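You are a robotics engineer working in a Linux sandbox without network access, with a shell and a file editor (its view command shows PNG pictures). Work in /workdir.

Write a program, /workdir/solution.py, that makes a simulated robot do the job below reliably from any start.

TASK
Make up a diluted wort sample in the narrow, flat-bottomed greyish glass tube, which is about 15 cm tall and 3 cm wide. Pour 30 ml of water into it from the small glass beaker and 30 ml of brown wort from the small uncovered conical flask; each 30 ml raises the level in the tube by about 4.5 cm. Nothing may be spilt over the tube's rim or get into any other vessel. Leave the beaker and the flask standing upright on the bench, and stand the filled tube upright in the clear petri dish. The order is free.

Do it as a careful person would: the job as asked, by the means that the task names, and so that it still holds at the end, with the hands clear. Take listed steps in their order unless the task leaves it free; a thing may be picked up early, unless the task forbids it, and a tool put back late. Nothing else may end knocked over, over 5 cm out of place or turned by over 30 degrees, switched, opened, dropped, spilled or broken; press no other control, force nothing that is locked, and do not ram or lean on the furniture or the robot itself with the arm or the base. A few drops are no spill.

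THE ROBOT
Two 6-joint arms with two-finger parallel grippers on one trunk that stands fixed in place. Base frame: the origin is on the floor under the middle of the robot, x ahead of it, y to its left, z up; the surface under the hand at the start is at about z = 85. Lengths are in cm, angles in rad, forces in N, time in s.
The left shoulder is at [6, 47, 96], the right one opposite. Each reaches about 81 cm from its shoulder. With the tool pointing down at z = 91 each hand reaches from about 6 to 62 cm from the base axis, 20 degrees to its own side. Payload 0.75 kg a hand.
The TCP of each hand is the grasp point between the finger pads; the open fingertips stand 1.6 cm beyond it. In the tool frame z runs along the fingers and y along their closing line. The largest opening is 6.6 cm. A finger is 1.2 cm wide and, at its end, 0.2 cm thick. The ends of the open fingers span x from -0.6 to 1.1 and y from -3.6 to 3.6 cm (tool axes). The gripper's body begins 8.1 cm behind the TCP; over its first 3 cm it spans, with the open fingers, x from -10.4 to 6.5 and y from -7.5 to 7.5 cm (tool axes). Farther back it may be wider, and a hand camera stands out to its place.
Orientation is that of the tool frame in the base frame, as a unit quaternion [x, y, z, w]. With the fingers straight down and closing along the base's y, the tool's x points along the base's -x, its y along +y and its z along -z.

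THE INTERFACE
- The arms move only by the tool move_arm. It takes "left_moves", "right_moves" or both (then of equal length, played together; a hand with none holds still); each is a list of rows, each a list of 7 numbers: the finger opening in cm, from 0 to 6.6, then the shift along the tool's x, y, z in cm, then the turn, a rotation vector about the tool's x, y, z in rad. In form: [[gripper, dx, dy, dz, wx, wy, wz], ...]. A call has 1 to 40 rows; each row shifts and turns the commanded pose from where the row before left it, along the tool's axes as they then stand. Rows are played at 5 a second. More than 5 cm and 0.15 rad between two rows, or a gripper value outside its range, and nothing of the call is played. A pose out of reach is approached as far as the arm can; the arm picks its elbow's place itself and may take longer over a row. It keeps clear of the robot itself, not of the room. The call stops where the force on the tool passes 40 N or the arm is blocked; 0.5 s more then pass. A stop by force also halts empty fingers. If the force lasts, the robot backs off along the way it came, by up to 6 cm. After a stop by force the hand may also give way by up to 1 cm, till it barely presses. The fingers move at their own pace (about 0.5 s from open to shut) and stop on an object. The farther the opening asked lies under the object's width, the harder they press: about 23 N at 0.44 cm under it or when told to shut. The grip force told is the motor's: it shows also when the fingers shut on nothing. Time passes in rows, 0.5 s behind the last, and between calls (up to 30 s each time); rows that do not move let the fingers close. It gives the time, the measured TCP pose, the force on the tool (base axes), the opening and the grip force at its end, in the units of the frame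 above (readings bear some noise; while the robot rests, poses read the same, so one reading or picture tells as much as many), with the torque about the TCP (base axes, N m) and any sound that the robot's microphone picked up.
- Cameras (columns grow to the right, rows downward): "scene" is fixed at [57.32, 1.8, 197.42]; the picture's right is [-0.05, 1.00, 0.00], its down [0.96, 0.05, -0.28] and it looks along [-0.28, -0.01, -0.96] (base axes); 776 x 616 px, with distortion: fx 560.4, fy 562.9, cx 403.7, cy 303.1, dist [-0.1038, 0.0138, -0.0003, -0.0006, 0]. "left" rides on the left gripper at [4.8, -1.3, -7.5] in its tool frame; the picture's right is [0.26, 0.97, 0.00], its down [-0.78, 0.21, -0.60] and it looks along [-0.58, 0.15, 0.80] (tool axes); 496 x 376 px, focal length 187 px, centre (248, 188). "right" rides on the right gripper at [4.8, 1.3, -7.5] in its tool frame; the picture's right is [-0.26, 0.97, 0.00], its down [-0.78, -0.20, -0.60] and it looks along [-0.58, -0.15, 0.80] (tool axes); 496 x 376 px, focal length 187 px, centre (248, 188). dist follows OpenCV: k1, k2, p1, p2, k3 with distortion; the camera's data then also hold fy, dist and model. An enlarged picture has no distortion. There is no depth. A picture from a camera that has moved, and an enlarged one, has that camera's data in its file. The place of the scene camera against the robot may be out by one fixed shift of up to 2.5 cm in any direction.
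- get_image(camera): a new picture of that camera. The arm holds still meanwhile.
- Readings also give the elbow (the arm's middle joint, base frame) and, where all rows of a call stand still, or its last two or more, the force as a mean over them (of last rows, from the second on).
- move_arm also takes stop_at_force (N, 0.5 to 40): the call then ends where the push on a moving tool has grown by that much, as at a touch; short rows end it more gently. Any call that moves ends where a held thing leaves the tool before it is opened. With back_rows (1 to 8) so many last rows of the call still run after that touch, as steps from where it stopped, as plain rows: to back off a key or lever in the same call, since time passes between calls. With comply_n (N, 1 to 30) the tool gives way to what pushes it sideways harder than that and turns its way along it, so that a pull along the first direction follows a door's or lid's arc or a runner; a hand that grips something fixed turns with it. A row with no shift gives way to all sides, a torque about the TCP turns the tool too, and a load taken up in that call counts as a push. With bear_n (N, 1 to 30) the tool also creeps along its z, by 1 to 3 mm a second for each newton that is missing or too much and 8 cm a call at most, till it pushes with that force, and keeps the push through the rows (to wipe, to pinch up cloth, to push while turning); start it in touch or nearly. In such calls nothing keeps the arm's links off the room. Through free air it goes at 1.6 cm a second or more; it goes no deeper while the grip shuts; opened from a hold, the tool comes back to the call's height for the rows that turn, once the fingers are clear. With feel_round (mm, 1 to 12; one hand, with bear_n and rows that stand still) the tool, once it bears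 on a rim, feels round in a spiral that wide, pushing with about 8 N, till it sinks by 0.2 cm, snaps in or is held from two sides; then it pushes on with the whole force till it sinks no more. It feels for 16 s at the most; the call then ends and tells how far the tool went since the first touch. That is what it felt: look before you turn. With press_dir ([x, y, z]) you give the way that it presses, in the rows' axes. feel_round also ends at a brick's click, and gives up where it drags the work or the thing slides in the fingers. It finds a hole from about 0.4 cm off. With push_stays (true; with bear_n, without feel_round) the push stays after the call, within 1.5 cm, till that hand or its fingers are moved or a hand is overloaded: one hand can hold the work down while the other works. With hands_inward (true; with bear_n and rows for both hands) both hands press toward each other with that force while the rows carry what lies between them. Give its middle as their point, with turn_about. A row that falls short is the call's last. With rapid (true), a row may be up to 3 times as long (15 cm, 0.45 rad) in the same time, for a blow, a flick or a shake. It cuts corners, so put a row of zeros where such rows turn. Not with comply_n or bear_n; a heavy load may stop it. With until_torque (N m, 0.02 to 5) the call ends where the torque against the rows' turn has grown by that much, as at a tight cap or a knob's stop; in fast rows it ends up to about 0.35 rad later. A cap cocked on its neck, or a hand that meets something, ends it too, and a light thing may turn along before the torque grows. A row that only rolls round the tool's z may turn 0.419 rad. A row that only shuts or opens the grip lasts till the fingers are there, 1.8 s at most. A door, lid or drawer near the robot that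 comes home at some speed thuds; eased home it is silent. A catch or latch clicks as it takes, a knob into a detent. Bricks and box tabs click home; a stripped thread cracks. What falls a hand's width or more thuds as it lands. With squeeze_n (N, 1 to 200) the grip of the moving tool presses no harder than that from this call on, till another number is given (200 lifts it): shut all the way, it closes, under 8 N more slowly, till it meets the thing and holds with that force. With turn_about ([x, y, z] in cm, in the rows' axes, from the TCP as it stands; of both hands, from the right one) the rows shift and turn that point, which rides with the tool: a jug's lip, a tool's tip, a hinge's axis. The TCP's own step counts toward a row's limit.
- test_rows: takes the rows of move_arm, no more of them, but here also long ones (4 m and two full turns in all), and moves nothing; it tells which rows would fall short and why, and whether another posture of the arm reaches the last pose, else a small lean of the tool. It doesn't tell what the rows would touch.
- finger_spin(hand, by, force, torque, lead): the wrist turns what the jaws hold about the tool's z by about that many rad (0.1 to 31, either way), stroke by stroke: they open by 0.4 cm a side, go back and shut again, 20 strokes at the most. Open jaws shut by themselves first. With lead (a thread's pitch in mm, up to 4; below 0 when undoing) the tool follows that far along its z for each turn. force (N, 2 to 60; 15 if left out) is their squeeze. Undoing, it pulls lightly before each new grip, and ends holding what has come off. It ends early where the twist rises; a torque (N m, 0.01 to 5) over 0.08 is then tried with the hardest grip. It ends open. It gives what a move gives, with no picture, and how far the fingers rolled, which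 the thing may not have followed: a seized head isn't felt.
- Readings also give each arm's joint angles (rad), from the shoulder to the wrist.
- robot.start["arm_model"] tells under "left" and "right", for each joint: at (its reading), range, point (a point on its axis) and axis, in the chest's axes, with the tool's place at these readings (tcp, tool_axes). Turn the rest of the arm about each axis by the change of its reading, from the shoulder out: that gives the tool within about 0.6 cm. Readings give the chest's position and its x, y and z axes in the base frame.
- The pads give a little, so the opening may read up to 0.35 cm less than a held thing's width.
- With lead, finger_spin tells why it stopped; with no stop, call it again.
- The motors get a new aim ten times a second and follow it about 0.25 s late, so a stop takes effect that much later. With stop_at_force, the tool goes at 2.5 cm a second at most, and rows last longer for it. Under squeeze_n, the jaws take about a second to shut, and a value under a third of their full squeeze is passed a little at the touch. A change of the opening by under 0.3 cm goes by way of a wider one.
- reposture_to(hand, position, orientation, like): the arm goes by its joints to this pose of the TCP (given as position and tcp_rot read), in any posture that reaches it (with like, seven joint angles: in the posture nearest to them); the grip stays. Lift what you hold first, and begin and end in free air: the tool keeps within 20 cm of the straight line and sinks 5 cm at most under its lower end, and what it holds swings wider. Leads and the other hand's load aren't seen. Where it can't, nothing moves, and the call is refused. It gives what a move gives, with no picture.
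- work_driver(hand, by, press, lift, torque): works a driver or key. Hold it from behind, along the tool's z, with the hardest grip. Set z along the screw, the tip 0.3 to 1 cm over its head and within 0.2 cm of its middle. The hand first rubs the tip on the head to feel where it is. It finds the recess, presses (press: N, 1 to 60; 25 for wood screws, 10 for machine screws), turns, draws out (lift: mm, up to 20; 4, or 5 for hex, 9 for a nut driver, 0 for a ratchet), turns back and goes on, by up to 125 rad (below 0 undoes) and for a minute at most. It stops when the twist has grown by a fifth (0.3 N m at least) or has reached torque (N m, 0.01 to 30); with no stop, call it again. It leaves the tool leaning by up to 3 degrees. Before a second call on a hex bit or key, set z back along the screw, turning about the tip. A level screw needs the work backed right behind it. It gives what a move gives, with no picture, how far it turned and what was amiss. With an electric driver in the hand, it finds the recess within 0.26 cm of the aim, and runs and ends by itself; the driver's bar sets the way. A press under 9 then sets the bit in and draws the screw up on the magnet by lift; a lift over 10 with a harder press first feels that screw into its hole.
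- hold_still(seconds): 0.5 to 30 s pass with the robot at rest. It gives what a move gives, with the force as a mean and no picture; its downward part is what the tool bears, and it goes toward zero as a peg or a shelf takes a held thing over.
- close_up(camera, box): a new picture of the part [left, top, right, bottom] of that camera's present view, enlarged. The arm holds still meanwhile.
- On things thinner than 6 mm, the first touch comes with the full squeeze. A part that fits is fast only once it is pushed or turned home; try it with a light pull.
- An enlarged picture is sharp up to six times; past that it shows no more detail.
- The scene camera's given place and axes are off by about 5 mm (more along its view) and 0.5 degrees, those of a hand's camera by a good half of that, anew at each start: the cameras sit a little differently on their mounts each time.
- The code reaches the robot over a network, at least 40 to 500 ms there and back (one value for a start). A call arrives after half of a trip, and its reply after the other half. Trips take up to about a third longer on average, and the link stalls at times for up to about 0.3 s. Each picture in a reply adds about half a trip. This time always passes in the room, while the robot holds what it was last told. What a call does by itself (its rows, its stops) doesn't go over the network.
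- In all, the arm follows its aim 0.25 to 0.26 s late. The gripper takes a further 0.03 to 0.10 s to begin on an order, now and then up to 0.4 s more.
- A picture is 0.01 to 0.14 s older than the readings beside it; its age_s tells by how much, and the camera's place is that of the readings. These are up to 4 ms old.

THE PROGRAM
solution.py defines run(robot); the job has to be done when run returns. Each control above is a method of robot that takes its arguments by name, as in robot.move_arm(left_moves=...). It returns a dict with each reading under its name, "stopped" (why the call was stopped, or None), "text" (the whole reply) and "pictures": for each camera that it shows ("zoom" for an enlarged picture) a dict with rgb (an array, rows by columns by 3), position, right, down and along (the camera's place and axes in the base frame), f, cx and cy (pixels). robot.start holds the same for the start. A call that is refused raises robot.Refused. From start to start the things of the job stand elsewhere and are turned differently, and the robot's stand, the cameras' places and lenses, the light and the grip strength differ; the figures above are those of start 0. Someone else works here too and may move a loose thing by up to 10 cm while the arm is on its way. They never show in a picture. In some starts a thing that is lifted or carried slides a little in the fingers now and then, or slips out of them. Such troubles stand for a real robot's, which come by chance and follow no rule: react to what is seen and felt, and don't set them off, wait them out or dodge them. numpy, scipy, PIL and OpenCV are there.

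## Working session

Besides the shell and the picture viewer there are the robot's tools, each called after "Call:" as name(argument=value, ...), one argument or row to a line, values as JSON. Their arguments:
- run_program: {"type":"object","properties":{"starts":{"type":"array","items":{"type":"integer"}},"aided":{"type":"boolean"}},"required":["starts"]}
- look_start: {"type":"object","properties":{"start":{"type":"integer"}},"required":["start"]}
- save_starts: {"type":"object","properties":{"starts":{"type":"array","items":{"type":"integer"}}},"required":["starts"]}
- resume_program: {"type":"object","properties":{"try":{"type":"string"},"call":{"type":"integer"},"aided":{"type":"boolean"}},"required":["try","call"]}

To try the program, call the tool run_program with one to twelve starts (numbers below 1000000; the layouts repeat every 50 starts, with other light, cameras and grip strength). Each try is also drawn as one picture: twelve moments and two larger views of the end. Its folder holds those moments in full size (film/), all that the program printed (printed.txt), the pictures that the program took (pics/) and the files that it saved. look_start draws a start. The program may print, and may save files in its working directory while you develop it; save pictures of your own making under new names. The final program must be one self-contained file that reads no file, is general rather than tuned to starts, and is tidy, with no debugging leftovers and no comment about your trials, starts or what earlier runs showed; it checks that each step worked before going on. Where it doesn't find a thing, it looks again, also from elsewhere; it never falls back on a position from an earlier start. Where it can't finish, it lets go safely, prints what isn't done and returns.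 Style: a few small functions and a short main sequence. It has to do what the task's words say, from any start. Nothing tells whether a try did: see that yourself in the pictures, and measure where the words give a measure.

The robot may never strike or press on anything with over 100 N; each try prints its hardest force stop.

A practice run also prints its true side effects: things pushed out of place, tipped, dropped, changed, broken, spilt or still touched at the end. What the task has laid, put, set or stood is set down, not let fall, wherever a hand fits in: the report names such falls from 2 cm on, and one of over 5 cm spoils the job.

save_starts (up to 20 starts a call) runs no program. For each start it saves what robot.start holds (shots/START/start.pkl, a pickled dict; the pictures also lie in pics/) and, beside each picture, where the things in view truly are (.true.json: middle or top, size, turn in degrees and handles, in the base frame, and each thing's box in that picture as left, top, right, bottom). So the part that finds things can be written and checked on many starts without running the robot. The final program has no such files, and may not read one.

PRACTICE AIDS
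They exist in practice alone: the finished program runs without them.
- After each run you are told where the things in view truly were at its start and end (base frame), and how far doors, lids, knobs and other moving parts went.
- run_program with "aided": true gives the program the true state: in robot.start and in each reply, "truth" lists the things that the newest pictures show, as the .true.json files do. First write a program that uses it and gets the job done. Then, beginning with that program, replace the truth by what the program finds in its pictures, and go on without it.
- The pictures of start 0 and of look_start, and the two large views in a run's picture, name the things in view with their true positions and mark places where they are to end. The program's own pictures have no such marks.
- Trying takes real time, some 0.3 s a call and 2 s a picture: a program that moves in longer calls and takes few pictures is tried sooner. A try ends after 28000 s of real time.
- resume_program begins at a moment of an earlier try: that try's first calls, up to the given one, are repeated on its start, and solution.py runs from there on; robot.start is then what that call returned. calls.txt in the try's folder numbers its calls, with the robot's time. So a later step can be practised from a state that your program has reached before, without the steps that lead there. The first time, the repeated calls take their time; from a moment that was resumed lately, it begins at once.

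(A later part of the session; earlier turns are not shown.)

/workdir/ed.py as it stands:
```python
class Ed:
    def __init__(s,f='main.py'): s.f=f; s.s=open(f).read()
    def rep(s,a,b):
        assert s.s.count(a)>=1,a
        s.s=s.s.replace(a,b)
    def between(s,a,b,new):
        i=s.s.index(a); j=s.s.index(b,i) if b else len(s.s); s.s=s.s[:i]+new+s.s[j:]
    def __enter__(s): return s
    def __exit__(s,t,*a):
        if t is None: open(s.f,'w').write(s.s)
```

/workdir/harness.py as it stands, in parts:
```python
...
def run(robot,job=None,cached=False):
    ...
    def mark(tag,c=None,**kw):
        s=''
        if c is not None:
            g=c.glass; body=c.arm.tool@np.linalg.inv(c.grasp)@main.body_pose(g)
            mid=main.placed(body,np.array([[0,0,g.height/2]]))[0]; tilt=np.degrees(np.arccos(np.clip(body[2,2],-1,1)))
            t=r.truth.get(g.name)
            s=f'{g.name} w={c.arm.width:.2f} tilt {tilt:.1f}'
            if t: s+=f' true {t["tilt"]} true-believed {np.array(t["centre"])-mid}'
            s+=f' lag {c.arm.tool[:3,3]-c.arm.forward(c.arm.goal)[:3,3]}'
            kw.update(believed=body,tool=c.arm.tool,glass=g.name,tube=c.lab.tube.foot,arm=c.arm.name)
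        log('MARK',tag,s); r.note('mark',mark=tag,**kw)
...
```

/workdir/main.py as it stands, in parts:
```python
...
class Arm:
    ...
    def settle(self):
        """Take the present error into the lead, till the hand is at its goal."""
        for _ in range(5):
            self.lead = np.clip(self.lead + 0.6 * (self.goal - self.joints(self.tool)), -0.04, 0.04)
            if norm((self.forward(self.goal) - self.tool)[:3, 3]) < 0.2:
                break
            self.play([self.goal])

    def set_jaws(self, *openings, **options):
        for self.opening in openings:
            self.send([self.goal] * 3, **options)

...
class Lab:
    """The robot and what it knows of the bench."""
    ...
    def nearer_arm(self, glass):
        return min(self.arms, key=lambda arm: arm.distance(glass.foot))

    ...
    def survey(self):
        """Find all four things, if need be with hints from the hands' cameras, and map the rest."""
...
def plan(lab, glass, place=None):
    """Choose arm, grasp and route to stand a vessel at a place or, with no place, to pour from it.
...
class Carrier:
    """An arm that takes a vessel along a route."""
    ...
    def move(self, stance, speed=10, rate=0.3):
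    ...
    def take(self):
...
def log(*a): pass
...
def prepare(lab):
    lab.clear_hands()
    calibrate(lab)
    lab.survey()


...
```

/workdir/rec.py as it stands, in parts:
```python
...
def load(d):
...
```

Call:
run_program(
  starts=[3029,3131,3233,3335,2002,2055,2115,2167],
  aided=true,
)

```text
start 3029: the program ran to its end; ended at 351 s after 222 calls; force stops 0; side effects: none; picture: runs/040_start3029/film.png
truly, at the start (base frame, cm): small beaker middle [39.0, -5.6, 89.8], turned -156.0 degrees; comparison tube middle [34.3, 4.1, 92.5], turned -63.0 degrees; culture bench top [55.0, -40.0, 85.0], turned -180.0 degrees; small wort flask middle [39.2, 15.5, 92.1], turned -30.0 degrees; petri dish middle [68.3, -15.3, 85.7], turned -106.0 degrees; paper cover middle [35.5, 59.6, 101.3], turned -177.0 degrees; paper cover middle [47.2, 43.0, 101.0], turned -177.0 degrees; paper cover middle [47.1, 54.5, 100.9], turned -155.0 degrees; large wort flask middle [35.5, 59.6, 93.8], turned -177.0 degrees; paper cover middle [47.4, 67.5, 100.9], turned -157.0 degrees; large wort flask middle [47.2, 43.0, 93.8], turned -177.0 degrees; large water flask middle [47.1, 54.5, 93.8], turned -155.0 degrees; paper cover middle [39.3, 32.3, 89.3], turned 180.0 degrees; large water flask middle [47.4, 67.5, 93.8], turned -157.0 degrees; bath lid middle [64.8, 47.1, 104.4], turned -160.0 degrees; bath ring middle [64.8, 47.1, 103.2], turned -180.0 degrees
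truly, at the end (base frame, cm): small beaker middle [35.3, -12.6, 89.8], turned -127.0 degrees; comparison tube middle [35.1, 4.6, 92.5], turned -61.0 degrees; culture bench top [55.0, -40.0, 85.0], turned -180.0 degrees; small wort flask middle [39.4, 15.5, 92.1], turned -31.0 degrees; petri dish middle [68.3, -15.3, 85.7], turned -106.0 degrees; paper cover middle [39.3, 32.3, 89.3], turned 180.0 degrees; paper cover middle [47.2, 43.0, 101.0], turned -177.0 degrees; paper cover middle [35.5, 59.6, 101.3], turned -177.0 degrees
truly, parts that move: bath power button slides from 0 (shut) to 2 (open) mm: -0 at the start, -0 to -0 on the way, -0 at the end; bath temperature dial turns from 0 (shut) to 300 (open) degrees: 0 at the start, 0 to 0 on the way, 0 at the end; second bench drawer slides from 0 (shut) to 360 (open) mm: 30 at the start, 30 to 30 on the way, 30 at the end

start 3131: the program ran to its end; ended at 363 s after 248 calls; force stops 0; side effects: none; picture: runs/040_start3131/film.png
truly, at the start (base frame, cm): small beaker middle [37.4, 2.6, 89.8], turned 20.0 degrees; comparison tube middle [51.7, 20.5, 92.5], turned -153.0 degrees; culture bench top [55.0, -30.0, 85.0], turned -180.0 degrees; small wort flask middle [35.6, 29.2, 92.1], turned -67.0 degrees; petri dish middle [64.3, -3.5, 85.7], turned 44.0 degrees; paper cover middle [47.2, 53.0, 101.0], turned -177.0 degrees; paper cover middle [35.5, 69.6, 101.3], turned -177.0 degrees; paper cover middle [39.3, 42.3, 89.3], turned 180.0 degrees; paper cover middle [47.1, 64.5, 100.9], turned -155.0 degrees; thin glass rod middle [56.9, -55.8, 109.2], turned 180.0 degrees; large wort flask middle [47.2, 53.0, 93.8], turned -177.0 degrees; indicator flask middle [56.4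, -56.0, 104.5], turned 180.0 degrees; hot plate dial middle [44.4, -63.5, 93.1], turned to 0.0 degrees (shut 0.0, open 270.0); large wort flask middle [35.5, 69.6, 93.8], turned -177.0 degrees; large water flask middle [47.1, 64.5, 93.8], turned -155.0 degrees; bath lid middle [64.8, 39.5, 104.4], turned -126.0 degrees
truly, at the end (base frame, cm): small beaker middle [39.4, 5.5, 89.8], turned 12.0 degrees; comparison tube middle [51.9, 20.2, 92.5], turned -153.0 degrees; culture bench top [55.0, -30.0, 85.0], turned -180.0 degrees; small wort flask middle [36.0, 28.8, 92.1], turned -67.0 degrees; petri dish middle [64.3, -3.5, 85.7], turned 44.0 degrees; paper cover middle [39.3, 42.3, 89.3], turned 180.0 degrees
truly, parts that move: hot plate dial turns from 0 (shut) to 270 (open) degrees: 0 at the start, 0 to 0 on the way, 0 at the end; bath power button slides from 0 (shut) to 2 (open) mm: -0 at the start, -0 to -0 on the way, -0 at the end; bath temperature dial turns from 0 (shut) to 300 (open) degrees: 0 at the start, 0 to 0 on the way, 0 at the end; second bench drawer slides from 0 (shut) to 360 (open) mm: 30 at the start, 30 to 30 on the way, 30 at the end

start 3233: the program ran to its end; ended at 389 s after 242 calls; force stops 0; side effects: none; picture: runs/040_start3233/film.png
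truly, at the start (base frame, cm): small beaker middle [36.8, -6.6, 89.8], turned -97.0 degrees; comparison tube middle [38.5, 16.9, 92.5], turned 50.0 degrees; culture bench top [55.0, -30.0, 85.0], turned -180.0 degrees; small wort flask middle [48.7, 20.6, 92.1], turned -106.0 degrees; petri dish middle [55.7, -2.3, 85.7], turned -176.0 degrees; paper cover middle [47.2, 53.0, 101.0], turned -177.0 degrees; paper cover middle [35.5, 69.6, 101.3], turned -177.0 degrees; paper cover middle [39.3, 42.3, 89.3], turned 180.0 degrees; paper cover middle [47.1, 64.5, 100.9], turned -155.0 degrees; thin glass rod middle [56.9, -55.8, 109.2], turned 180.0 degrees; large wort flask middle [47.2, 53.0, 93.8], turned -177.0 degrees; indicator flask middle [56.4, -56.0, 104.5], turned 180.0 degrees; hot plate dial middle [44.4, -63.5, 93.1], turned to 0.0 degrees (shut 0.0, open 270.0); large wort flask middle [35.5, 69.6, 93.8], turned -177.0 degrees; large water flask middle [47.1, 64.5, 93.8], turned -155.0 degrees; bath lid middle [64.8, 39.5, 104.4], turned -126.0 degrees
truly, at the end (base frame, cm): small beaker middle [37.0, -9.8, 89.8], turned -84.0 degrees; comparison tube middle [38.9, 16.8, 92.5], turned 50.0 degrees; culture bench top [55.0, -30.0, 85.0], turned -180.0 degrees; small wort flask middle [49.0, 20.5, 92.1], turned -105.0 degrees; petri dish middle [55.7, -2.3, 85.7], turned -176.0 degrees; paper cover middle [39.3, 42.3, 89.3], turned 180.0 degrees
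truly, parts that move: hot plate dial turns from 0 (shut) to 270 (open) degrees: 0 at the start, 0 to 0 on the way, 0 at the end; bath power button slides from 0 (shut) to 2 (open) mm: -0 at the start, -0 to -0 on the way, -0 at the end; bath temperature dial turns from 0 (shut) to 300 (open) degrees: 0 at the start, 0 to 0 on the way, 0 at the end; second bench drawer slides from 0 (shut) to 360 (open) mm: 30 at the start, 30 to 30 on the way, 30 at the end

start 3335: the program ran to its end; ended at 436 s after 234 calls; force stops 0; side effects: none; picture: runs/040_start3335/film.png
truly, at the start (base frame, cm): small beaker middle [37.4, -13.9, 89.8], turned -171.0 degrees; comparison tube middle [41.6, 10.2, 92.5], turned -163.0 degrees; culture bench top [55.0, -35.0, 85.0], turned -180.0 degrees; small wort flask middle [37.9, 26.9, 92.1], turned -120.0 degrees; petri dish middle [56.9, -24.3, 85.7], turned -29.0 degrees; paper cover middle [47.2, 48.0, 101.0], turned -177.0 degrees; paper cover middle [35.5, 64.6, 101.3], turned -177.0 degrees; paper cover middle [47.1, 59.5, 100.9], turned -155.0 degrees; paper cover middle [39.3, 37.3, 89.3], turned 180.0 degrees; large wort flask middle [47.2, 48.0, 93.8], turned -177.0 degrees; large wort flask middle [35.5, 64.6, 93.8], turned -177.0 degrees; large water flask middle [47.1, 59.5, 93.8], turned -155.0 degrees; paper cover middle [47.4, 72.5, 100.9], turned -157.0 degrees; bath lid middle [64.8, 52.1, 104.4], turned -160.0 degrees; bath ring middle [64.8, 52.1, 103.2], turned -180.0 degrees; bath lid middle [64.8, 34.5, 104.4], turned -126.0 degrees
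truly, at the end (base frame, cm): small beaker middle [38.3, -16.4, 89.8], turned -160.0 degrees; comparison tube middle [42.4, 10.5, 92.5], turned -161.0 degrees; culture bench top [55.0, -35.0, 85.0], turned -180.0 degrees; small wort flask middle [38.3, 26.6, 92.1], turned -121.0 degrees; petri dish middle [56.9, -24.3, 85.7], turned -29.0 degrees; paper cover middle [39.3, 37.3, 89.3], turned 180.0 degrees; paper cover middle [47.2, 48.0, 101.0], turned -177.0 degrees
truly, parts that move: bath power button slides from 0 (shut) to 2 (open) mm: -0 at the start, -0 to -0 on the way, -0 at the end; bath temperature dial turns from 0 (shut) to 300 (open) degrees: 0 at the start, 0 to 0 on the way, 0 at the end; second bench drawer slides from 0 (shut) to 360 (open) mm: 30 at the start, 30 to 30 on the way, 30 at the end

start 2002: the program ran to its end; ended at 355 s after 238 calls; force stops 0; side effects: none; picture: runs/040_start2002/film.png
truly, at the start (base frame, cm): small beaker middle [37.9, 3.0, 89.8], turned 160.0 degrees; comparison tube middle [40.7, 20.2, 92.5], turned -129.0 degrees; culture bench top [55.0, -30.0, 85.0], turned -180.0 degrees; small wort flask middle [48.6, 40.3, 92.1], turned -89.0 degrees; petri dish middle [53.9, 3.2, 85.7], turned -132.0 degrees; thin glass rod middle [56.9, -55.8, 109.2], turned 180.0 degrees; indicator flask middle [56.4, -56.0, 104.5], turned 180.0 degrees; hot plate dial middle [44.4, -63.5, 93.1], turned to 0.0 degrees (shut 0.0, open 270.0); hot plate middle [56.7, -57.5, 90.0], turned 180.0 degrees; bath power button middle [55.4, 16.7, 95.2], slid to -0.0 (shut 0.0, open 0.2); bath temperature dial middle [54.7, 22.4, 94.9], turned to 0.0 degrees (shut 0.0, open 300.0); bath lid middle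 [64.8, 21.9, 104.4], turned -132.0 degrees; bath ring middle [64.8, 21.9, 103.2], turned -180.0 degrees; paper cover middle [39.3, 42.3, 89.3], turned 180.0 degrees
truly, at the end (base frame, cm): small beaker middle [37.3, 2.9, 89.8], turned 174.0 degrees; comparison tube middle [41.3, 20.0, 92.5], turned -129.0 degrees; culture bench top [55.0, -30.0, 85.0], turned -180.0 degrees; small wort flask middle [49.0, 40.1, 92.1], turned -90.0 degrees; petri dish middle [53.9, 3.2, 85.7], turned -132.0 degrees; paper cover middle [39.3, 42.3, 89.3], turned 180.0 degrees
truly, parts that move: hot plate dial turns from 0 (shut) to 270 (open) degrees: 0 at the start, 0 to 0 on the way, 0 at the end; bath power button slides from 0 (shut) to 2 (open) mm: -0 at the start, -0 to -0 on the way, -0 at the end; bath temperature dial turns from 0 (shut) to 300 (open) degrees: 0 at the start, 0 to 0 on the way, 0 at the end; third bench drawer slides from 0 (shut) to 360 (open) mm: 0 at the start, 0 to 0 on the way, 0 at the end; second bench drawer slides from 0 (shut) to 360 (open) mm: 30 at the start, 30 to 30 on the way, 30 at the end

start 2055: the program ran to its end; ended at 383 s after 237 calls; force stops 0; side effects: none; picture: runs/040_start2055/film.png
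truly, at the start (base frame, cm): small beaker middle [46.1, -6.6, 89.8], turned 102.0 degrees; comparison tube middle [38.5, 19.5, 92.5], turned 173.0 degrees; culture bench top [60.0, -25.0, 85.0], turned -180.0 degrees; small wort flask middle [46.1, 34.4, 92.1], turned 98.0 degrees; petri dish middle [69.5, 8.7, 85.7], turned -85.0 degrees; hot plate dial middle [49.4, -58.5, 93.1], turned to 0.0 degrees (shut 0.0, open 270.0); thin glass rod middle [61.9, -50.8, 109.2], turned 180.0 degrees; indicator flask middle [61.4, -51.0, 104.5], turned 180.0 degrees; hot plate middle [61.7, -52.5, 90.0], turned 180.0 degrees; bath power button middle [60.4, 21.7, 95.2], slid to -0.0 (shut 0.0, open 0.2)
truly, at the end (base frame, cm): small beaker middle [46.0, -7.4, 89.8], turned 77.0 degrees; comparison tube middle [38.8, 19.4, 92.5], turned 172.0 degrees; culture bench top [60.0, -25.0, 85.0], turned -180.0 degrees; small wort flask middle [46.3, 34.1, 92.1], turned 97.0 degrees; petri dish middle [69.5, 8.7, 85.7], turned -85.0 degrees
truly, parts that move: hot plate dial turns from 0 (shut) to 270 (open) degrees: 0 at the start, 0 to 0 on the way, 0 at the end; bath power button slides from 0 (shut) to 2 (open) mm: -0 at the start, -0 to -0 on the way, -0 at the end; third bench drawer slides from 0 (shut) to 360 (open) mm: 0 at the start, 0 to 0 on the way, 0 at the end; bath temperature dial turns from 0 (shut) to 300 (open) degrees: 0 at the start, 0 to 0 on the way, 0 at the end; second bench drawer slides from 0 (shut) to 360 (open) mm: 30 at the start, 30 to 30 on the way, 30 at the end

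start 2115: the program ran to its end; ended at 335 s after 227 calls; force stops 0; side effects: none; picture: runs/040_start2115/film.png
truly, at the start (base frame, cm): small beaker middle [45.8, -5.3, 89.8], turned -176.0 degrees; comparison tube middle [42.7, 11.2, 92.5], turned 111.0 degrees; culture bench top [55.0, -30.0, 85.0], turned -180.0 degrees; small wort flask middle [42.9, 31.9, 92.1], turned 169.0 degrees; petri dish middle [60.5, -1.0, 85.7], turned -175.0 degrees; paper cover middle [47.2, 53.0, 101.0], turned -177.0 degrees; paper cover middle [35.5, 69.6, 101.3], turned -177.0 degrees; paper cover middle [39.3, 42.3, 89.3], turned 180.0 degrees; paper cover middle [47.1, 64.5, 100.9], turned -155.0 degrees; thin glass rod middle [56.9, -55.8, 109.2], turned 180.0 degrees; large wort flask middle [47.2, 53.0, 93.8], turned -177.0 degrees; indicator flask middle [56.4, -56.0, 104.5], turned 180.0 degrees; hot plate dial middle [44.4, -63.5, 93.1], turned to 0.0 degrees (shut 0.0, open 270.0); large wort flask middle [35.5, 69.6, 93.8], turned -177.0 degrees; large water flask middle [47.1, 64.5, 93.8], turned -155.0 degrees; bath lid middle [64.8, 39.5, 104.4], turned -126.0 degrees
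truly, at the end (base frame, cm): small beaker middle [46.8, -5.9, 89.8], turned 174.0 degrees; comparison tube middle [43.3, 10.9, 92.5], turned 112.0 degrees; culture bench top [55.0, -30.0, 85.0], turned -180.0 degrees; small wort flask middle [43.2, 31.6, 92.1], turned 169.0 degrees; petri dish middle [60.5, -1.0, 85.7], turned -175.0 degrees; paper cover middle [39.3, 42.3, 89.3], turned 180.0 degrees
truly, parts that move: hot plate dial turns from 0 (shut) to 270 (open) degrees: 0 at the start, 0 to 0 on the way, 0 at the end; bath power button slides from 0 (shut) to 2 (open) mm: -0 at the start, -0 to -0 on the way, -0 at the end; bath temperature dial turns from 0 (shut) to 300 (open) degrees: 0 at the start, 0 to 0 on the way, 0 at the end; second bench drawer slides from 0 (shut) to 360 (open) mm: 30 at the start, 30 to 30 on the way, 30 at the end

start 2167: the program ran to its end; ended at 384 s after 242 calls; force stops 0; side effects: none; picture: runs/040_start2167/film.png
truly, at the start (base frame, cm): small beaker middle [39.1, 8.0, 89.8], turned 0.0 degrees; comparison tube middle [47.1, 14.2, 92.5], turned -28.0 degrees; culture bench top [55.0, -30.0, 85.0], turned -180.0 degrees; small wort flask middle [47.2, 25.5, 92.1], turned -65.0 degrees; petri dish middle [46.4, -12.5, 85.7], turned -103.0 degrees; paper cover middle [47.2, 53.0, 101.0], turned -177.0 degrees; paper cover middle [35.5, 69.6, 101.3], turned -177.0 degrees; paper cover middle [39.3, 42.3, 89.3], turned 180.0 degrees; paper cover middle [47.1, 64.5, 100.9], turned -155.0 degrees; thin glass rod middle [56.9, -55.8, 109.2], turned 180.0 degrees; large wort flask middle [47.2, 53.0, 93.8], turned -177.0 degrees; indicator flask middle [56.4, -56.0, 104.5],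 turned 180.0 degrees; hot plate dial middle [44.4, -63.5, 93.1], turned to 0.0 degrees (shut 0.0, open 270.0); large wort flask middle [35.5, 69.6, 93.8], turned -177.0 degrees; large water flask middle [47.1, 64.5, 93.8], turned -155.0 degrees; bath lid middle [64.8, 39.5, 104.4], turned -126.0 degrees
truly, at the end (base frame, cm): small beaker middle [37.0, 6.4, 89.8], turned 5.0 degrees; comparison tube middle [48.1, 14.3, 92.5], turned -30.0 degrees; culture bench top [55.0, -30.0, 85.0], turned -180.0 degrees; small wort flask middle [47.5, 25.7, 92.1], turned -66.0 degrees; petri dish middle [46.4, -12.5, 85.7], turned -103.0 degrees; paper cover middle [39.3, 42.3, 89.3], turned 180.0 degrees
truly, parts that move: hot plate dial turns from 0 (shut) to 270 (open) degrees: 0 at the start, 0 to 0 on the way, 0 at the end; bath power button slides from 0 (shut) to 2 (open) mm: -0 at the start, -0 to -0 on the way, -0 at the end; bath temperature dial turns from 0 (shut) to 300 (open) degrees: 0 at the start, 0 to 0 on the way, 0 at the end; second bench drawer slides from 0 (shut) to 360 (open) mm: 30 at the start, 30 to 30 on the way, 30 at the end
```

```bash
cd /workdir && for d in runs/040*; do echo == $d; grep -E "SLID|seat|lifted|MISHAP" $d/log.txt | sed 's/MARK //; s/true-believed//; s/array//g; s/ lag.*//; s/np.float64//; s/  */ /g; s/^#[0-9]* t=[0-9]* //' | tr '\n' ' ' | sed 's/)) /))\n/g' | cut -c1-170; done
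```

```text
== runs/040_start2002
lifted beaker w=0.35 tilt 0.6 true 1 [-0.33 -0.01 0.27] seat [0.24 0.21 0.35] 0.79 (([0.08, 0.27, 0.58]), (0.7707044886545609))
SLID 1.2 lifted beaker w=0.32 tilt 0.4 true 5 [-0.68 0.19 -1.74] seat [0.16 0.32 0.57] 0.74 (([-0.34, 0.74, 0.07]), (0.4437409952348251))
SLID 2.3 lifted beaker w=0.46 tilt 0.9 true 15 [-1.4 -0.19 -2.96] seat [0.19 0.25 0.4 ] 0.76 (([-0.21, 0.66, -0.05]), (0.20850647780137982))
lifted flask w=3.28 tilt 0.8 true 1 [-0.63 -0.27 0.28] seat [-0.33 0.47 0.64] 0.45 (([-0.19, 0.08, 0.44]), (0.43067852782352634))
lifted tube w=2.87 tilt 0.5 true 1 [-0.43 -0.13 0.2 ] seat [ 0.29 -0.14 0.48] 0.36 (([ 0.45, -0.64, 0.75]), (0.3704525497302265))
SLID 2.5 lifted tube w=2.99 tilt 0.1 true 1 [-0.48 -0.21 0.19] seat [-1.2 -0.97 1.17] 0.4 (([-1.12, -0.47, 1.26]), (0.2800901871575547))
== runs/040_start2055
lifted beaker w=0.37 tilt 0.9 true 1 [-0.64 0.62 0.51] seat [-0.04 0.24 0.45] 0.64 (([-0.1 , 0.15, 0.61]), (0.6666700395546984))
SLID 1.2 lifted beaker w=0.44 tilt 0.3 true 3 [-0.81 0.59 -1. ] seat [-0.01 0.22 0.26] 0.63 (([ 0.15, -0.28, -0.24]), (0.48148466254897027))
SLID 2.3 lifted beaker w=0.33 tilt 0.3 true 22 [-2.2 1.1 -3.87] seat [-0.02 0.19 0.24] 0.66 (([-0.52, -0.31, -0.26]), (0.10595154010610336))
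lifted flask w=3.37 tilt 0.7 true 0 [-0.81 0.86 -0. ] seat [-0.11 0.16 -0.06] 0.38 (([-0.32, -0.05, 0.2 ]), (0.4725580922815294))
lifted tube w=2.96 tilt 0.5 true 1 [-0.82 0.75 0.12] seat [ 0.6 0.92 -0.08] 0.37 (([ 0.99, 1.42, -0.14]), (0.28441812394790905))
SLID 2.5 lifted tube w=2.85 tilt 0.4 true 1 [-1.01 0.72 -0.03] seat [-1.01 1.03 1.2 ] 0.29 (([-0.93, 1.3 , 1.7 ]), (0.33966180403014373))
== runs/040_start2115
lifted beaker w=0.38 tilt 1.1 true 1 [ 0.48 -0.61 0.18] seat [-0.12 0.5 0.13] 0.78 (([-0.1 , 0.47, 0.11]), (0.7988046434435665))
SLID 1.2 lifted beaker w=0.42 tilt 0.3 true 6 [ 0.45 -0.94 -1.58] seat [-0.05 0.49 0.12] 0.78 (([-0.04, 0.87, -0.38]), (0.41029821384007775))
SLID 2.3 MISHAP stopped in row 4 (right hand): the held thing left the tool; the commanded pose is now the measured one lifted flask w=3.26 tilt 1.1 true 2 [ 0.74 -0.55 0
lifted tube w=2.85 tilt 0.8 true 1 [ 0.72 -0.49 0.11] seat [0.03 0.83 1.13] 0.52 (([0.06, 0.33, 0.77]), (0.4397232019378504))
SLID 2.5 lifted tube w=2.98 tilt 0.3 true 1 [ 0.84 -0.45 0.3 ] seat [-0.14 -1.2 0.03] 0.36 (([-0.12, -1.67, 0.53]), (0.15427524062932194))
== runs/040_start2167
lifted beaker w=0.32 tilt 0.7 true 1 [0.17 0.23 0.25] seat [-0.11 0.71 0.67] 0.75 (([-0.15, 0.73, 0.7 ]), (0.733128109623174))
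SLID 1.2 lifted beaker w=0.38 tilt 0.9 true 3 [-0.15 0.24 -1.27] seat [-0.1 0.72 0.64] 0.82 (([-0.59, 0.55, 0.14]), (0.5689174044055401))
SLID 2.3 lifted beaker w=0.38 tilt 0.7 true 20 [-0.22 -1.32 -3.59] seat [ 0.02 -0.44 0.51] 0.86 (([ 0.52, -0.72, 0.92]), (0.30272335046611454))
lifted flask w=3.28 tilt 1.1 true 0 [0.19 0.14 0.27] seat [0.3 0.39 0.42] 0.44 (([ 0.04, -0.11, 0.74]), (0.49247295916264694))
lifted tube w=3.04 tilt 0.4 true 1 [0.44 0.05 0.27] seat [0.2 0.27 0.49] 0.3 (([0.29, 0.07, 0.6 ]), (0.23758428137389634))
SLID 2.5 lifted tube w=2.90 tilt 0.7 true 0 [0.46 0. 0.25] seat [1.2 0.39 0.22] 0.36 (([1.33, 0.86, 0.13]), (0.35643952274825563))
== runs/040_start3029
lifted beaker w=0.38 tilt 1.1 true 1 [ 0.09 -0.61 0.45] seat [-0.06 0.17 -0.06] 0.77 (([-0. , 0.11, -0.12]), (0.754632783411591))
SLID 1.2 lifted beaker w=0.42 tilt 0.3 true 15 [-0.09 -1.69 -2.38] seat [-0.01 -0.03 -0.95] 0.76 (([ 0.43, 0.1 , -1.43]), (0.4620434436796062))
SLID 2.3 MISHAP stopped in row 6 (right hand): the held thing left the tool; the commanded pose is now the measured one lifted flask w=3.42 tilt 0.8 true 1 [ 0.9 -0.99 0.
lifted tube w=2.91 tilt 0.8 true 1 [ 0.62 -0.84 0.27] seat [-1.02 1.2 0.9 ] 0.3 (([-1.08, 1.52, 1.4 ]), (0.3395127279101368))
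SLID 2.5 lifted tube w=2.88 tilt 0.2 true 2 [ 0.76 -1.05 -0.1 ] seat [ 0.25 -0.89 0.69] 0.41 (([ 0.75, -0.82, 0.29]), (0.20190305718322507))
== runs/040_start3131
lifted beaker w=0.40 tilt 1.3 true 2 [-0.34 0.04 0.29] seat [ 0.18 -0.37 0.29] 0.63 (([ 0.15, -0.3 , 0.25]), (0.6138744810279743))
SLID 1.2 lifted beaker w=0.36 tilt 0.7 true 5 [-0.3 0.2 -1.12] seat [ 0.21 -0.2 0.1 ] 0.7 (([ 0.54, -0.65, -0.21]), (0.48406524754718416))
SLID 2.3 lifted beaker w=0.32 tilt 0.4 true 22 [ 0.08 1.59 -3.48] seat [ 0.19 -0.32 0.03] 0.64 (([-0.31, 0.16, -0.33]), (0.13606535904945385))
lifted flask w=3.28 tilt 0.7 true 1 [-0.41 0.05 0.32] seat [-0.01 -0.68 0.88] 0.45 (([ 0.08, -0.46, 0.86]), (0.328534468657617))
lifted tube w=2.88 tilt 0.7 true 1 [-0.39 0.04 0.43] seat [-0.18 0.01 0.59] 0.39 (([-0.23, -0.03, 0.66]), (0.3138458697917168))
SLID 2.5 lifted tube w=2.88 tilt 0.2 true 1 [-0.4 0.08 0.28] seat [-0.11 0.06 0.45] 0.42 (([-0.04, -0.11, 0.5 ]), (0.22921830435763013))
== runs/040_start3233
lifted beaker w=0.39 tilt 0.9 true 1 [-0.6 -0.16 0.28] seat [0.01 0.78 0.77] 0.72 (([-0.06, 0.81, 0.85]), (0.7628835150166249))
SLID 1.2 lifted beaker w=0.44 tilt 0.8 true 6 [-0.71 -0.51 -1.59] seat [-0.05 0.82 0.77] 0.68 (([-0.06, 0.61, 0.35]), (0.4666998360253873))
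SLID 2.3 lifted beaker w=0.37 tilt 0.4 true 22 [-0.32 -1.75 -3.18] seat [0.04 0.73 0.6 ] 0.75 (([0.53, 1.21, 0.78]), (0.33199995294941803))
lifted flask w=3.30 tilt 1.0 true 1 [-0.21 0.04 0.27] seat [-0.62 1.04 1.2 ] 0.41 (([-0.78, 1.06, 1.01]), (0.3768562925550628))
lifted tube w=2.92 tilt 0.4 true 1 [-0.32 -0.14 0.08] seat [-0.33 -1.06 0.83] 0.38 (([-0.37, -0.85, 1.13]), (0.22909449869403528))
SLID 2.5 lifted tube w=2.90 tilt 0.2 true 1 [-0.39 -0.15 0.16] seat [ 0.5 -0.31 0.51] 0.3 (([0.25, 0.15, 0.45]), (0.22871396722013748))
== runs/040_start3335
lifted beaker w=0.39 tilt 0.3 true 1 [-0.19 -0.13 0.23] seat [-0.39 0.03 -0.65] 0.74 (([-0.35, 0.08, -0.79]), (0.7253309221183744))
SLID 1.2 lifted beaker w=0.54 tilt 0.2 true 8 [-0.06 -0.72 -1.71] seat [-0.38 0. -0.7 ] 0.83 (([-0.67, -0.02, -1.18]), (0.4112059643876484))
SLID 2.3 lifted beaker w=0.24 tilt 0.1 true 20 [ 0.4 -1.73 -3.46] seat [-0.37 -0.08 -0.71] 0.86 (([ 0.06, 0.41, -1.21]), (0.1968356467898956))
lifted flask w=3.48 tilt 0.9 true 1 [ 0.46 -0.1 0.32] seat [-0.12 0.21 0.19] 0.46 (([0.01, 0.2 , 0.13]), (0.3615254320542205))
lifted tube w=2.97 tilt 0.2 true 2 [ 0.22 -0.23 0.14] seat [-0.06 0.35 0.3 ] 0.33 (([-0.54, 0.18, 0.79]), (0.20203080907451795))
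SLID 2.5 lifted tube w=2.98 tilt 0.4 true 0 [ 0.35 -0.24 0.15] seat [ 0.95 1.07 -0.95] 0.44 (([ 1.45, 1.57, -0.56]), (0.2243455415825023))
```

```bash
cd /workdir && grep -h "MISHAP.*left the tool" -B6 runs/0[23]*/log.txt | grep -E "gripped|MISHAP" | sed 's/true-bel.*//' | cut -c1-110 | paste - - | head -30; for f in main_v*.py; do echo $f $(grep -o "grip_at=(3[^)]*)" $f); done
```

```text
#136 t=323 MARK gripped flask w=3.28 tilt 0.0 true 0 	#137 t=326 MISHAP stopped in row 13 (left hand): the held thing left the tool; the commanded pose is now the m
#65 t=182 MARK gripped beaker w=0.47 tilt 0.2 true 1 	#67 t=186 MISHAP stopped in row 7 (left hand): the held thing left the tool; the commanded pose is now the mea
#77 t=159 MARK gripped flask w=3.28 tilt 0.2 true 2 	#78 t=162 MISHAP stopped in row 12 (left hand): the held thing left the tool; the commanded pose is now the me
#94 t=195 MARK gripped flask w=3.31 tilt 0.1 true 1 	#95 t=198 MISHAP stopped in row 10 (left hand): the held thing left the tool; the commanded pose is now the me
#114 t=237 MARK gripped flask w=3.28 tilt 0.7 true 1 	#115 t=240 MISHAP stopped in row 11 (left hand): the held thing left the tool; the commanded pose is now the m
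#86 t=174 MARK gripped flask w=3.21 tilt 0.0 true 1 	#87 t=176 MISHAP stopped in row 12 (left hand): the held thing left the tool; the commanded pose is now the me
#58 t=120 MARK gripped flask w=3.30 tilt 0.5 true 1 	#59 t=124 MISHAP stopped in row 13 (left hand): the held thing left the tool; the commanded pose is now the me
#128 t=327 MARK gripped flask w=3.27 tilt 0.4 true 1 	#129 t=330 MISHAP stopped in row 11 (left hand): the held thing left the tool; the commanded pose is now the m
#146 t=364 MARK gripped flask w=3.24 tilt 0.5 true 0 	#147 t=368 MISHAP stopped in row 14 (left hand): the held thing left the tool; the commanded pose is now the m
#71 t=138 MARK gripped flask w=3.30 tilt 0.1 true 0 	#72 t=141 MISHAP stopped in row 12 (left hand): the held thing left the tool; the commanded pose is now the me
#91 t=254 MARK gripped flask w=3.33 tilt 0.5 true 0 	#92 t=257 MISHAP stopped in row 10 (left hand): the held thing left the tool; the commanded pose is now the me
#206 t=494 MARK gripped beaker w=0.39 tilt 0.4 true 1 	#208 t=500 MISHAP stopped in row 13 (left hand): the held thing left the tool; the commanded pose is now the m
#98 t=276 MARK gripped flask w=3.42 tilt 0.2 true 0 	#99 t=279 MISHAP stopped in row 12 (left hand): the held thing left the tool; the commanded pose is now the me
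#93 t=269 MARK gripped flask w=3.25 tilt 0.1 true 1 	#94 t=271 MISHAP stopped in row 10 (left hand): the held thing left the tool; the commanded pose is now the me
main_v1.py grip_at=(3.3, 7.7)
main_v10.py grip_at=(3.3, 8.0)
main_v11.py grip_at=(3.3, 8.0)
main_v12.py grip_at=(3.3, 8.0)
main_v13.py grip_at=(3.3, 8.0)
main_v14.py grip_at=(3.3, 8.0)
main_v2.py grip_at=(3.3, 8.0)
main_v3.py grip_at=(3.3, 8.0)
main_v4.py grip_at=(3.3, 8.0)
main_v5.py grip_at=(3.3, 8.0)
main_v6.py grip_at=(3.3, 8.0)
main_v7.py grip_at=(3.3, 8.0)
main_v8.py grip_at=(3.3, 8.0)
main_v9.py grip_at=(3.3, 8.0)
```

```bash
cd /workdir && python3 - <<'E'
from ed import Ed
with Ed() as e:
    e.rep("grip_at=(3.3, 8.0), grip_width=(0.13, 0.9)","grip_at=(3.3, 6.8), grip_width=(0.13, 1.3)")
E
cat > slide_solution.py <<'E'
import sys; sys.path.insert(0,'/workdir')
import importlib, harness, numpy as np, os
importlib.reload(harness)
def job(r):
    import main as M
    lab=M.Lab(r); M.prepare(lab)
    match=M.Carrier.rim_match; dz=[0]
    def slid(self,near,reach):
        out=match(self,near,reach)
        if dz[0]:
            self.arm.set_jaws(3.5); self.move(self.route[0]+(0,0,dz[0],0,0),4); self.arm.settle()
            self.arm.set_jaws(0,squeeze_n=6); self.arm.set_jaws(0,squeeze_n=200); M.log('SLID',dz[0]); dz[0]=0
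        return out
    M.Carrier.rim_match=slid
    def one(lab,g,d,pitch):
        arm=lab.nearer_arm(g); best=None
        for g.pitch in pitch:
            h=M.plan(lab,g,g.foot+0.1)
            if best is None or h.margin>best.margin: best=h
        M.log('PITCH',np.arcsin(-best.grasp[2,2]).round(2))
        dz[0]=d; best.take(); lab.survey()
    P=np.pi
    for d,pitch in ((0,[(1.45,1.7)]),(0,[(1.2,1.21),(P-1.21,P-1.2)]),(0,[(1.0,1.01),(P-1.01,P-1)]),(2.4,[(1,P-1)])):
        try: one(lab,lab.beaker,d,pitch)
        except M.Mishap as x: M.log('MISHAP',x); lab.survey()
def run(robot): harness.run(robot,job,True)
E
cp slide_solution.py solution.py
```

```text
(no output)
```

Call:
run_program(
  starts=[2055,2115,3233,2167],
  aided=true,
)

```text
start 2055: the program ran to its end; ended at 272 s after 161 calls; force stops 0; side effects: none; picture: runs/041_start2055/film.png
truly, at the start (base frame, cm): small beaker middle [46.1, -6.6, 89.8], turned 102.0 degrees; comparison tube middle [38.5, 19.5, 92.5], turned 173.0 degrees; culture bench top [60.0, -25.0, 85.0], turned -180.0 degrees; small wort flask middle [46.1, 34.4, 92.1], turned 98.0 degrees; petri dish middle [69.5, 8.7, 85.7], turned -85.0 degrees; hot plate dial middle [49.4, -58.5, 93.1], turned to 0.0 degrees (shut 0.0, open 270.0); thin glass rod middle [61.9, -50.8, 109.2], turned 180.0 degrees; indicator flask middle [61.4, -51.0, 104.5], turned 180.0 degrees; hot plate middle [61.7, -52.5, 90.0], turned 180.0 degrees; bath power button middle [60.4, 21.7, 95.2], slid to -0.0 (shut 0.0, open 0.2)
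truly, at the end (base frame, cm): small beaker middle [45.8, -8.0, 89.8], turned 122.0 degrees; comparison tube middle [38.5, 19.5, 92.5], turned 173.0 degrees; culture bench top [60.0, -25.0, 85.0], turned -180.0 degrees; small wort flask middle [46.1, 34.4, 92.1], turned 98.0 degrees; petri dish middle [69.5, 8.7, 85.7], turned -85.0 degrees
truly, parts that move: hot plate dial turns from 0 (shut) to 270 (open) degrees: 0 at the start, 0 to 0 on the way, 0 at the end; bath power button slides from 0 (shut) to 2 (open) mm: -0 at the start, -0 to -0 on the way, -0 at the end; third bench drawer slides from 0 (shut) to 360 (open) mm: 0 at the start, 0 to 0 on the way, 0 at the end; bath temperature dial turns from 0 (shut) to 300 (open) degrees: 0 at the start, 0 to 0 on the way, 0 at the end

start 2115: the program ran to its end; ended at 248 s after 163 calls; force stops 0; side effects: none; picture: runs/041_start2115/film.png
truly, at the start (base frame, cm): small beaker middle [45.8, -5.3, 89.8], turned -176.0 degrees; comparison tube middle [42.7, 11.2, 92.5], turned 111.0 degrees; culture bench top [55.0, -30.0, 85.0], turned -180.0 degrees; small wort flask middle [42.9, 31.9, 92.1], turned 169.0 degrees; petri dish middle [60.5, -1.0, 85.7], turned -175.0 degrees; paper cover middle [47.2, 53.0, 101.0], turned -177.0 degrees; paper cover middle [35.5, 69.6, 101.3], turned -177.0 degrees; paper cover middle [39.3, 42.3, 89.3], turned 180.0 degrees; paper cover middle [47.1, 64.5, 100.9], turned -155.0 degrees; thin glass rod middle [56.9, -55.8, 109.2], turned 180.0 degrees; large wort flask middle [47.2, 53.0, 93.8], turned -177.0 degrees; indicator flask middle [56.4, -56.0, 104.5], turned 180.0 degrees; hot plate dial middle [44.4, -63.5, 93.1], turned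 to 0.0 degrees (shut 0.0, open 270.0); large wort flask middle [35.5, 69.6, 93.8], turned -177.0 degrees; large water flask middle [47.1, 64.5, 93.8], turned -155.0 degrees; bath lid middle [64.8, 39.5, 104.4], turned -126.0 degrees
truly, at the end (base frame, cm): small beaker middle [45.2, -6.4, 89.8], turned -180.0 degrees; comparison tube middle [42.7, 11.2, 92.5], turned 111.0 degrees; culture bench top [55.0, -30.0, 85.0], turned -180.0 degrees; small wort flask middle [42.9, 31.9, 92.1], turned 169.0 degrees; petri dish middle [60.5, -1.0, 85.7], turned -175.0 degrees; paper cover middle [39.3, 42.3, 89.3], turned 180.0 degrees
truly, parts that move: hot plate dial turns from 0 (shut) to 270 (open) degrees: 0 at the start, 0 to 0 on the way, 0 at the end; bath power button slides from 0 (shut) to 2 (open) mm: -0 at the start, -0 to -0 on the way, -0 at the end; bath temperature dial turns from 0 (shut) to 300 (open) degrees: 0 at the start, 0 to 0 on the way, 0 at the end; second bench drawer slides from 0 (shut) to 360 (open) mm: 30 at the start, 30 to 30 on the way, 30 at the end

start 3233: the program ran to its end; ended at 249 s after 142 calls; force stops 0; side effects: none; picture: runs/041_start3233/film.png
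truly, at the start (base frame, cm): small beaker middle [36.8, -6.6, 89.8], turned -97.0 degrees; comparison tube middle [38.5, 16.9, 92.5], turned 50.0 degrees; culture bench top [55.0, -30.0, 85.0], turned -180.0 degrees; small wort flask middle [48.7, 20.6, 92.1], turned -106.0 degrees; petri dish middle [55.7, -2.3, 85.7], turned -176.0 degrees; paper cover middle [47.2, 53.0, 101.0], turned -177.0 degrees; paper cover middle [35.5, 69.6, 101.3], turned -177.0 degrees; paper cover middle [39.3, 42.3, 89.3], turned 180.0 degrees; paper cover middle [47.1, 64.5, 100.9], turned -155.0 degrees; thin glass rod middle [56.9, -55.8, 109.2], turned 180.0 degrees; large wort flask middle [47.2, 53.0, 93.8], turned -177.0 degrees; indicator flask middle [56.4, -56.0, 104.5], turned 180.0 degrees; hot plate dial middle [44.4, -63.5, 93.1], turned to 0.0 degrees (shut 0.0, open 270.0); large wort flask middle [35.5, 69.6, 93.8], turned -177.0 degrees; large water flask middle [47.1, 64.5, 93.8], turned -155.0 degrees; bath lid middle [64.8, 39.5, 104.4], turned -126.0 degrees
truly, at the end (base frame, cm): small beaker middle [44.3, -8.0, 89.8], turned -152.0 degrees; comparison tube middle [38.5, 16.9, 92.5], turned 50.0 degrees; culture bench top [55.0, -30.0, 85.0], turned -180.0 degrees; small wort flask middle [48.7, 20.6, 92.1], turned -106.0 degrees; petri dish middle [55.7, -2.3, 85.7], turned -176.0 degrees; paper cover middle [39.3, 42.3, 89.3], turned 180.0 degrees
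truly, parts that move: hot plate dial turns from 0 (shut) to 270 (open) degrees: 0 at the start, 0 to 0 on the way, 0 at the end; bath power button slides from 0 (shut) to 2 (open) mm: -0 at the start, -0 to -0 on the way, -0 at the end; bath temperature dial turns from 0 (shut) to 300 (open) degrees: 0 at the start, 0 to 0 on the way, 0 at the end; second bench drawer slides from 0 (shut) to 360 (open) mm: 30 at the start, 30 to 30 on the way, 30 at the end

start 2167: the program ran to its end; ended at 268 s after 162 calls; force stops 0; side effects: none; picture: runs/041_start2167/film.png
truly, at the start (base frame, cm): small beaker middle [39.1, 8.0, 89.8], turned 0.0 degrees; comparison tube middle [47.1, 14.2, 92.5], turned -28.0 degrees; culture bench top [55.0, -30.0, 85.0], turned -180.0 degrees; small wort flask middle [47.2, 25.5, 92.1], turned -65.0 degrees; petri dish middle [46.4, -12.5, 85.7], turned -103.0 degrees; paper cover middle [47.2, 53.0, 101.0], turned -177.0 degrees; paper cover middle [35.5, 69.6, 101.3], turned -177.0 degrees; paper cover middle [39.3, 42.3, 89.3], turned 180.0 degrees; paper cover middle [47.1, 64.5, 100.9], turned -155.0 degrees; thin glass rod middle [56.9, -55.8, 109.2], turned 180.0 degrees; large wort flask middle [47.2, 53.0, 93.8], turned -177.0 degrees; indicator flask middle [56.4, -56.0, 104.5], turned 180.0 degrees; hot plate dial middle [44.4, -63.5, 93.1], turned to 0.0 degrees (shut 0.0, open 270.0); large wort flask middle [35.5, 69.6, 93.8], turned -177.0 degrees; large water flask middle [47.1, 64.5, 93.8], turned -155.0 degrees; bath lid middle [64.8, 39.5, 104.4], turned -126.0 degrees
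truly, at the end (base frame, cm): small beaker middle [38.8, 11.2, 89.8], turned 3.0 degrees; comparison tube middle [47.1, 14.2, 92.5], turned -28.0 degrees; culture bench top [55.0, -30.0, 85.0], turned -180.0 degrees; small wort flask middle [47.2, 25.5, 92.1], turned -65.0 degrees; petri dish middle [46.4, -12.5, 85.7], turned -103.0 degrees; paper cover middle [39.3, 42.3, 89.3], turned 180.0 degrees
truly, parts that move: hot plate dial turns from 0 (shut) to 270 (open) degrees: 0 at the start, 0 to 0 on the way, 0 at the end; bath power button slides from 0 (shut) to 2 (open) mm: -0 at the start, -0 to -0 on the way, -0 at the end; bath temperature dial turns from 0 (shut) to 300 (open) degrees: 0 at the start, 0 to 0 on the way, 0 at the end; second bench drawer slides from 0 (shut) to 360 (open) mm: 30 at the start, 30 to 30 on the way, 30 at the end
```

```bash
cd /workdir && for d in runs/041*; do echo == $d; grep -E "SLID|PITCH|seat|lifted|MISHAP|before grip|gripped|released" $d/log.txt | sed 's/MARK //; s/true-believed//; s/array//g; s/ lag.*//; s/np.float64//; s/  */ /g; s/^#[0-9]* t=[0-9]* //; s/ beaker//; s/tilt [0-9.]* //' | tr '\n' ' ' | sed 's/PITCH/\nP/g' | cut -c1-260; done
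```

```text
== runs/041_start2055

P 1.44 before grip w=6.59 true 0 [-0.61 0.9 0.03] gripped w=0.41 true 2 [-0.61 0.82 0.26] lifted w=0.41 true 1 [-0.61 0.78 0.25] seat [-0.16 -0.15 0.31] 0.71 (([-0.14, -0.15, 0.34]), (0.6672270914315632)) released w=6.55 true 0 [-0.56 0.93 0.26] 
P 1.2 before grip w=6.59 true 2 [-0.56 0.4 -0.01] gripped w=0.63 true 2 [-1.07 0.26 0.48] lifted w=0.52 true 3 [-0.81 0.51 0.5 ] seat [ 0.24 0.3 -0.23] 0.57 (([ 0.6 , 0.8 , -0.58]), (0.5857586562832724)) released w=6.59 true 0 [-0.54 -0.57 0.33] 
P 1.0 before grip w=6.59 true 3 [-0.66 0.15 -0.6 ] gripped w=0.93 true 7 [-1.19 0.51 -0.09] lifted w=0.48 true 8 [-0.71 0.85 -0.07] seat [-0.29 -0.65 -0.4 ] 0.58 (([-0.26, -0.41, -0.9 ]), (0.541310221121692)) released w=6.59 true 8 [-0.32 0.57 -0.5 ] 
P 1.33 before grip w=6.59 true 1 [-0.37 0.78 0.27] gripped w=0.33 true 1 [-0.68 0.48 0.32] SLID 2.4 lifted w=0.33 true 6 [-1.01 0.47 -2.61] seat [ 0.6 0.97 -0.85] 0.65 (([ 1.06, 0.61, -1.12]), (0.04562658242726154)) released w=6.59 true 0 [-0.72 0.4 -2.77] 
== runs/041_start2115

P 1.44 before grip w=6.59 true 0 [ 0.44 -0.41 0.13] gripped w=0.38 true 1 [ 0.53 -0.49 0.3 ] lifted w=0.38 true 1 [ 0.54 -0.51 0.29] seat [-0.14 0.52 0.39] 0.7 (([-0.19, 0.46, 0.58]), (0.7230711650865332)) released w=6.59 true 0 [ 0.37 -0.35 0.12] 
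P 1.21 before grip w=6.59 true 2 [ 0.43 -0.83 -0.01] gripped w=0.54 true 1 [ 0.1 -1.01 0.35] lifted w=0.38 true 3 [ 0.25 -0.73 0.3 ] seat [-0.21 -1.13 0.23] 0.61 (([-0.27, -1.1 , -0.07]), (0.5911965689497312)) released w=6.59 true 0 [ 0.36 -1.26 0.1 ] 
P 1.0 before grip w=6.56 true 3 [-0.05 -0.52 -0.45] gripped w=0.90 true 4 [ 0.11 -1.23 -0.31] lifted w=0.61 true 3 [ 0.47 -0.93 -0.35] seat [-0.62 1.2 -0.78] 0.58 (([-0.47, 1.59, -0.69]), (0.5973680896490833)) released w=6.59 true 3 [-0.11 -0.06 -0.53] 
P 1.32 before grip w=6.59 true 1 [ 0.51 -0.52 0.16] gripped w=0.45 true 0 [ 0.38 -0.93 0.26] SLID 2.4 lifted w=0.45 true 5 [ 0.21 -0.67 -2.71] seat [-0.5 -1.03 0.44] 0.72 (([-1. , -1.53, -0.06]), (0.2377433422319264)) released w=6.59 true 0 [ 0.18 -0.6 -2.81] 
== runs/041_start2167

P 1.51 before grip w=6.61 true 0 [ 0.13 -0.04 0.04] gripped w=0.29 true 0 [-0.01 0.35 0.1 ] lifted w=0.29 true 1 [0.01 0.25 0.09] seat [-0.29 0.69 0.63] 0.74 (([-0.16, 0.62, 0.64]), (0.7252320983577378)) released w=6.61 true 0 [-0.08 0.32 0.02] 
P 1.2 before grip w=6.61 true 4 [0.12 0.6 0.19] gripped w=0.58 true 2 [-0.46 0.51 0.26] lifted w=0.43 true 4 [-0.05 0.3 0.1 ] seat [ 0.34 0.14 -0.62] 0.57 (([ 0.61, -0. , -1.05]), (0.5532625124647403)) released w=6.58 true 0 [-0.39 1.11 -0.05] 
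P 1.0 before grip w=6.61 true 4 [-0.33 0.69 -0.73] gripped w=0.90 true 4 [-0.8 0.55 -0.46] lifted w=0.58 true 4 [ 0.02 0.17 -0.54] seat [ 0.96 0.87 -0.83] 0.44 (([ 0.49, 0.79, -1.16]), (0.3357116348460757)) released w=6.55 true 0 [-0.27 1.04 -0.97] 
P 1.47 before grip w=6.58 true 0 [0.12 0.03 0.18] gripped w=0.26 true 1 [0.08 0.34 0.26] SLID 2.4 lifted w=0.32 true 6 [-0.19 0.07 -3.02] seat [-0.5 0.72 0.89] 0.77 (([-0.85, 1.06, 0.92]), (0.2432739550169654)) released w=6.55 true 0 [ 0.05 0.11 -2.85] 
== runs/041_start3233

P 1.48 before grip w=6.60 true 0 [-0.42 -0.15 0.05] gripped w=0.36 true 0 [-0.38 -0.24 0.33] lifted w=0.36 true 0 [-0.38 -0.31 0.37] seat [-0.11 -0.62 0.77] 0.74 (([-0.1 , -0.63, 0.74]), (0.7829105507938184)) released w=6.60 true 0 [-0.49 -0.11 0.26] 
P 1.21 before grip w=6.60 true 3 [-0.77 -0.3 0.07] gripped w=0.86 true 1 [-0.1 -0.68 0.5 ] lifted w=0.52 true 9 [-0.12 0.15 0.36] seat [-0.36 0.29 1.12] 0.59 (([-0.04, 0.38, 0.71]), (0.4081533138844191)) released w=6.58 true 1 [-0.6 -0.92 0.02] 
P 1.0 before grip w=6.58 true 2 [-0.71 -0.53 -0.66] gripped w=0.92 true 3 [-0.26 -0.95 -0.32] MISHAP stopped in row 14 (right hand): the held thing left the tool; the commanded pose is now the measured one 
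P 1.38 before grip w=6.60 true 0 [-0.39 -0. 0.02] gripped w=0.30 true 2 [-0.55 -0.11 0.22] SLID 2.4 lifted w=0.33 true 5 [-0.47 -0.55 -2.76] seat [0.12 0.58 0.41] 0.68 (([0.56, 1.08, 0.59]), (0.15443515663097268)) released w=6.56 true 0 [-0.39 -0.07 -2.81] 
```

```bash
cd /workdir && cat > k14.py <<'E'
import rec,glob,numpy as np,sys
P=[]
for d in sorted(sum((glob.glob('runs/'+p+'*') for p in sys.argv[1:]),[])):
    try: E=rec.load(d)
    except Exception: continue
    p=[round(float(np.arcsin(-m['tool'][2,2])),2) for m in E if m['call']=='mark' and m['mark']=='gripped' and m['glass']=='beaker']
    P+=p
    if p and min(p)<1.2: print(d,p)
print(len(P),np.percentile(P,[0,5,10,25,50,75,90,100]))
E
python3 k14.py 034 037 038; grep -l "gripped beaker w=0.47 tilt 0.2" runs/0[23]*/log.txt
```

```text
runs/034_start1159 [1.11]
runs/034_start1210 [1.09, 1.14]
runs/034_start1314 [1.0, 1.0, 1.03]
runs/034_start1426 [1.15]
runs/037_start2002 [1.23, 1.14]
runs/037_start2167 [1.18]
runs/037_start2218 [1.07]
runs/037_start2423 [1.11]
runs/037_start2475 [0.99]
runs/038_start3233 [1.1]
runs/038_start3284 [1.16]
runs/038_start3387 [1.16, 1.3]
41 [0.99 1.   1.07 1.14 1.25 1.34 1.41 1.57]
runs/023_start37/log.txt
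```

```bash
cd /workdir && python3 - <<'E'
from ed import Ed
with Ed() as e:
    e.rep("grip_at=(3.3, 6.8), grip_width=(0.13, 1.3)","grip_at=(3.3, 8.0), grip_width=(0.13, 0.9)")
with Ed('slide_solution.py') as e:
    e.between("    for d,pitch in (","        try: one","    for d,pitch in [(0,[(1.0,1.01),(P-1.01,P-1)])]*3+[(0,[(1.1,1.11),(P-1.11,P-1.1)])]*2+[(1.0,[(1.1,1.11),(P-1.11,P-1.1)])]:\n")
E
cp slide_solution.py solution.py
```

```text
(no output)
```

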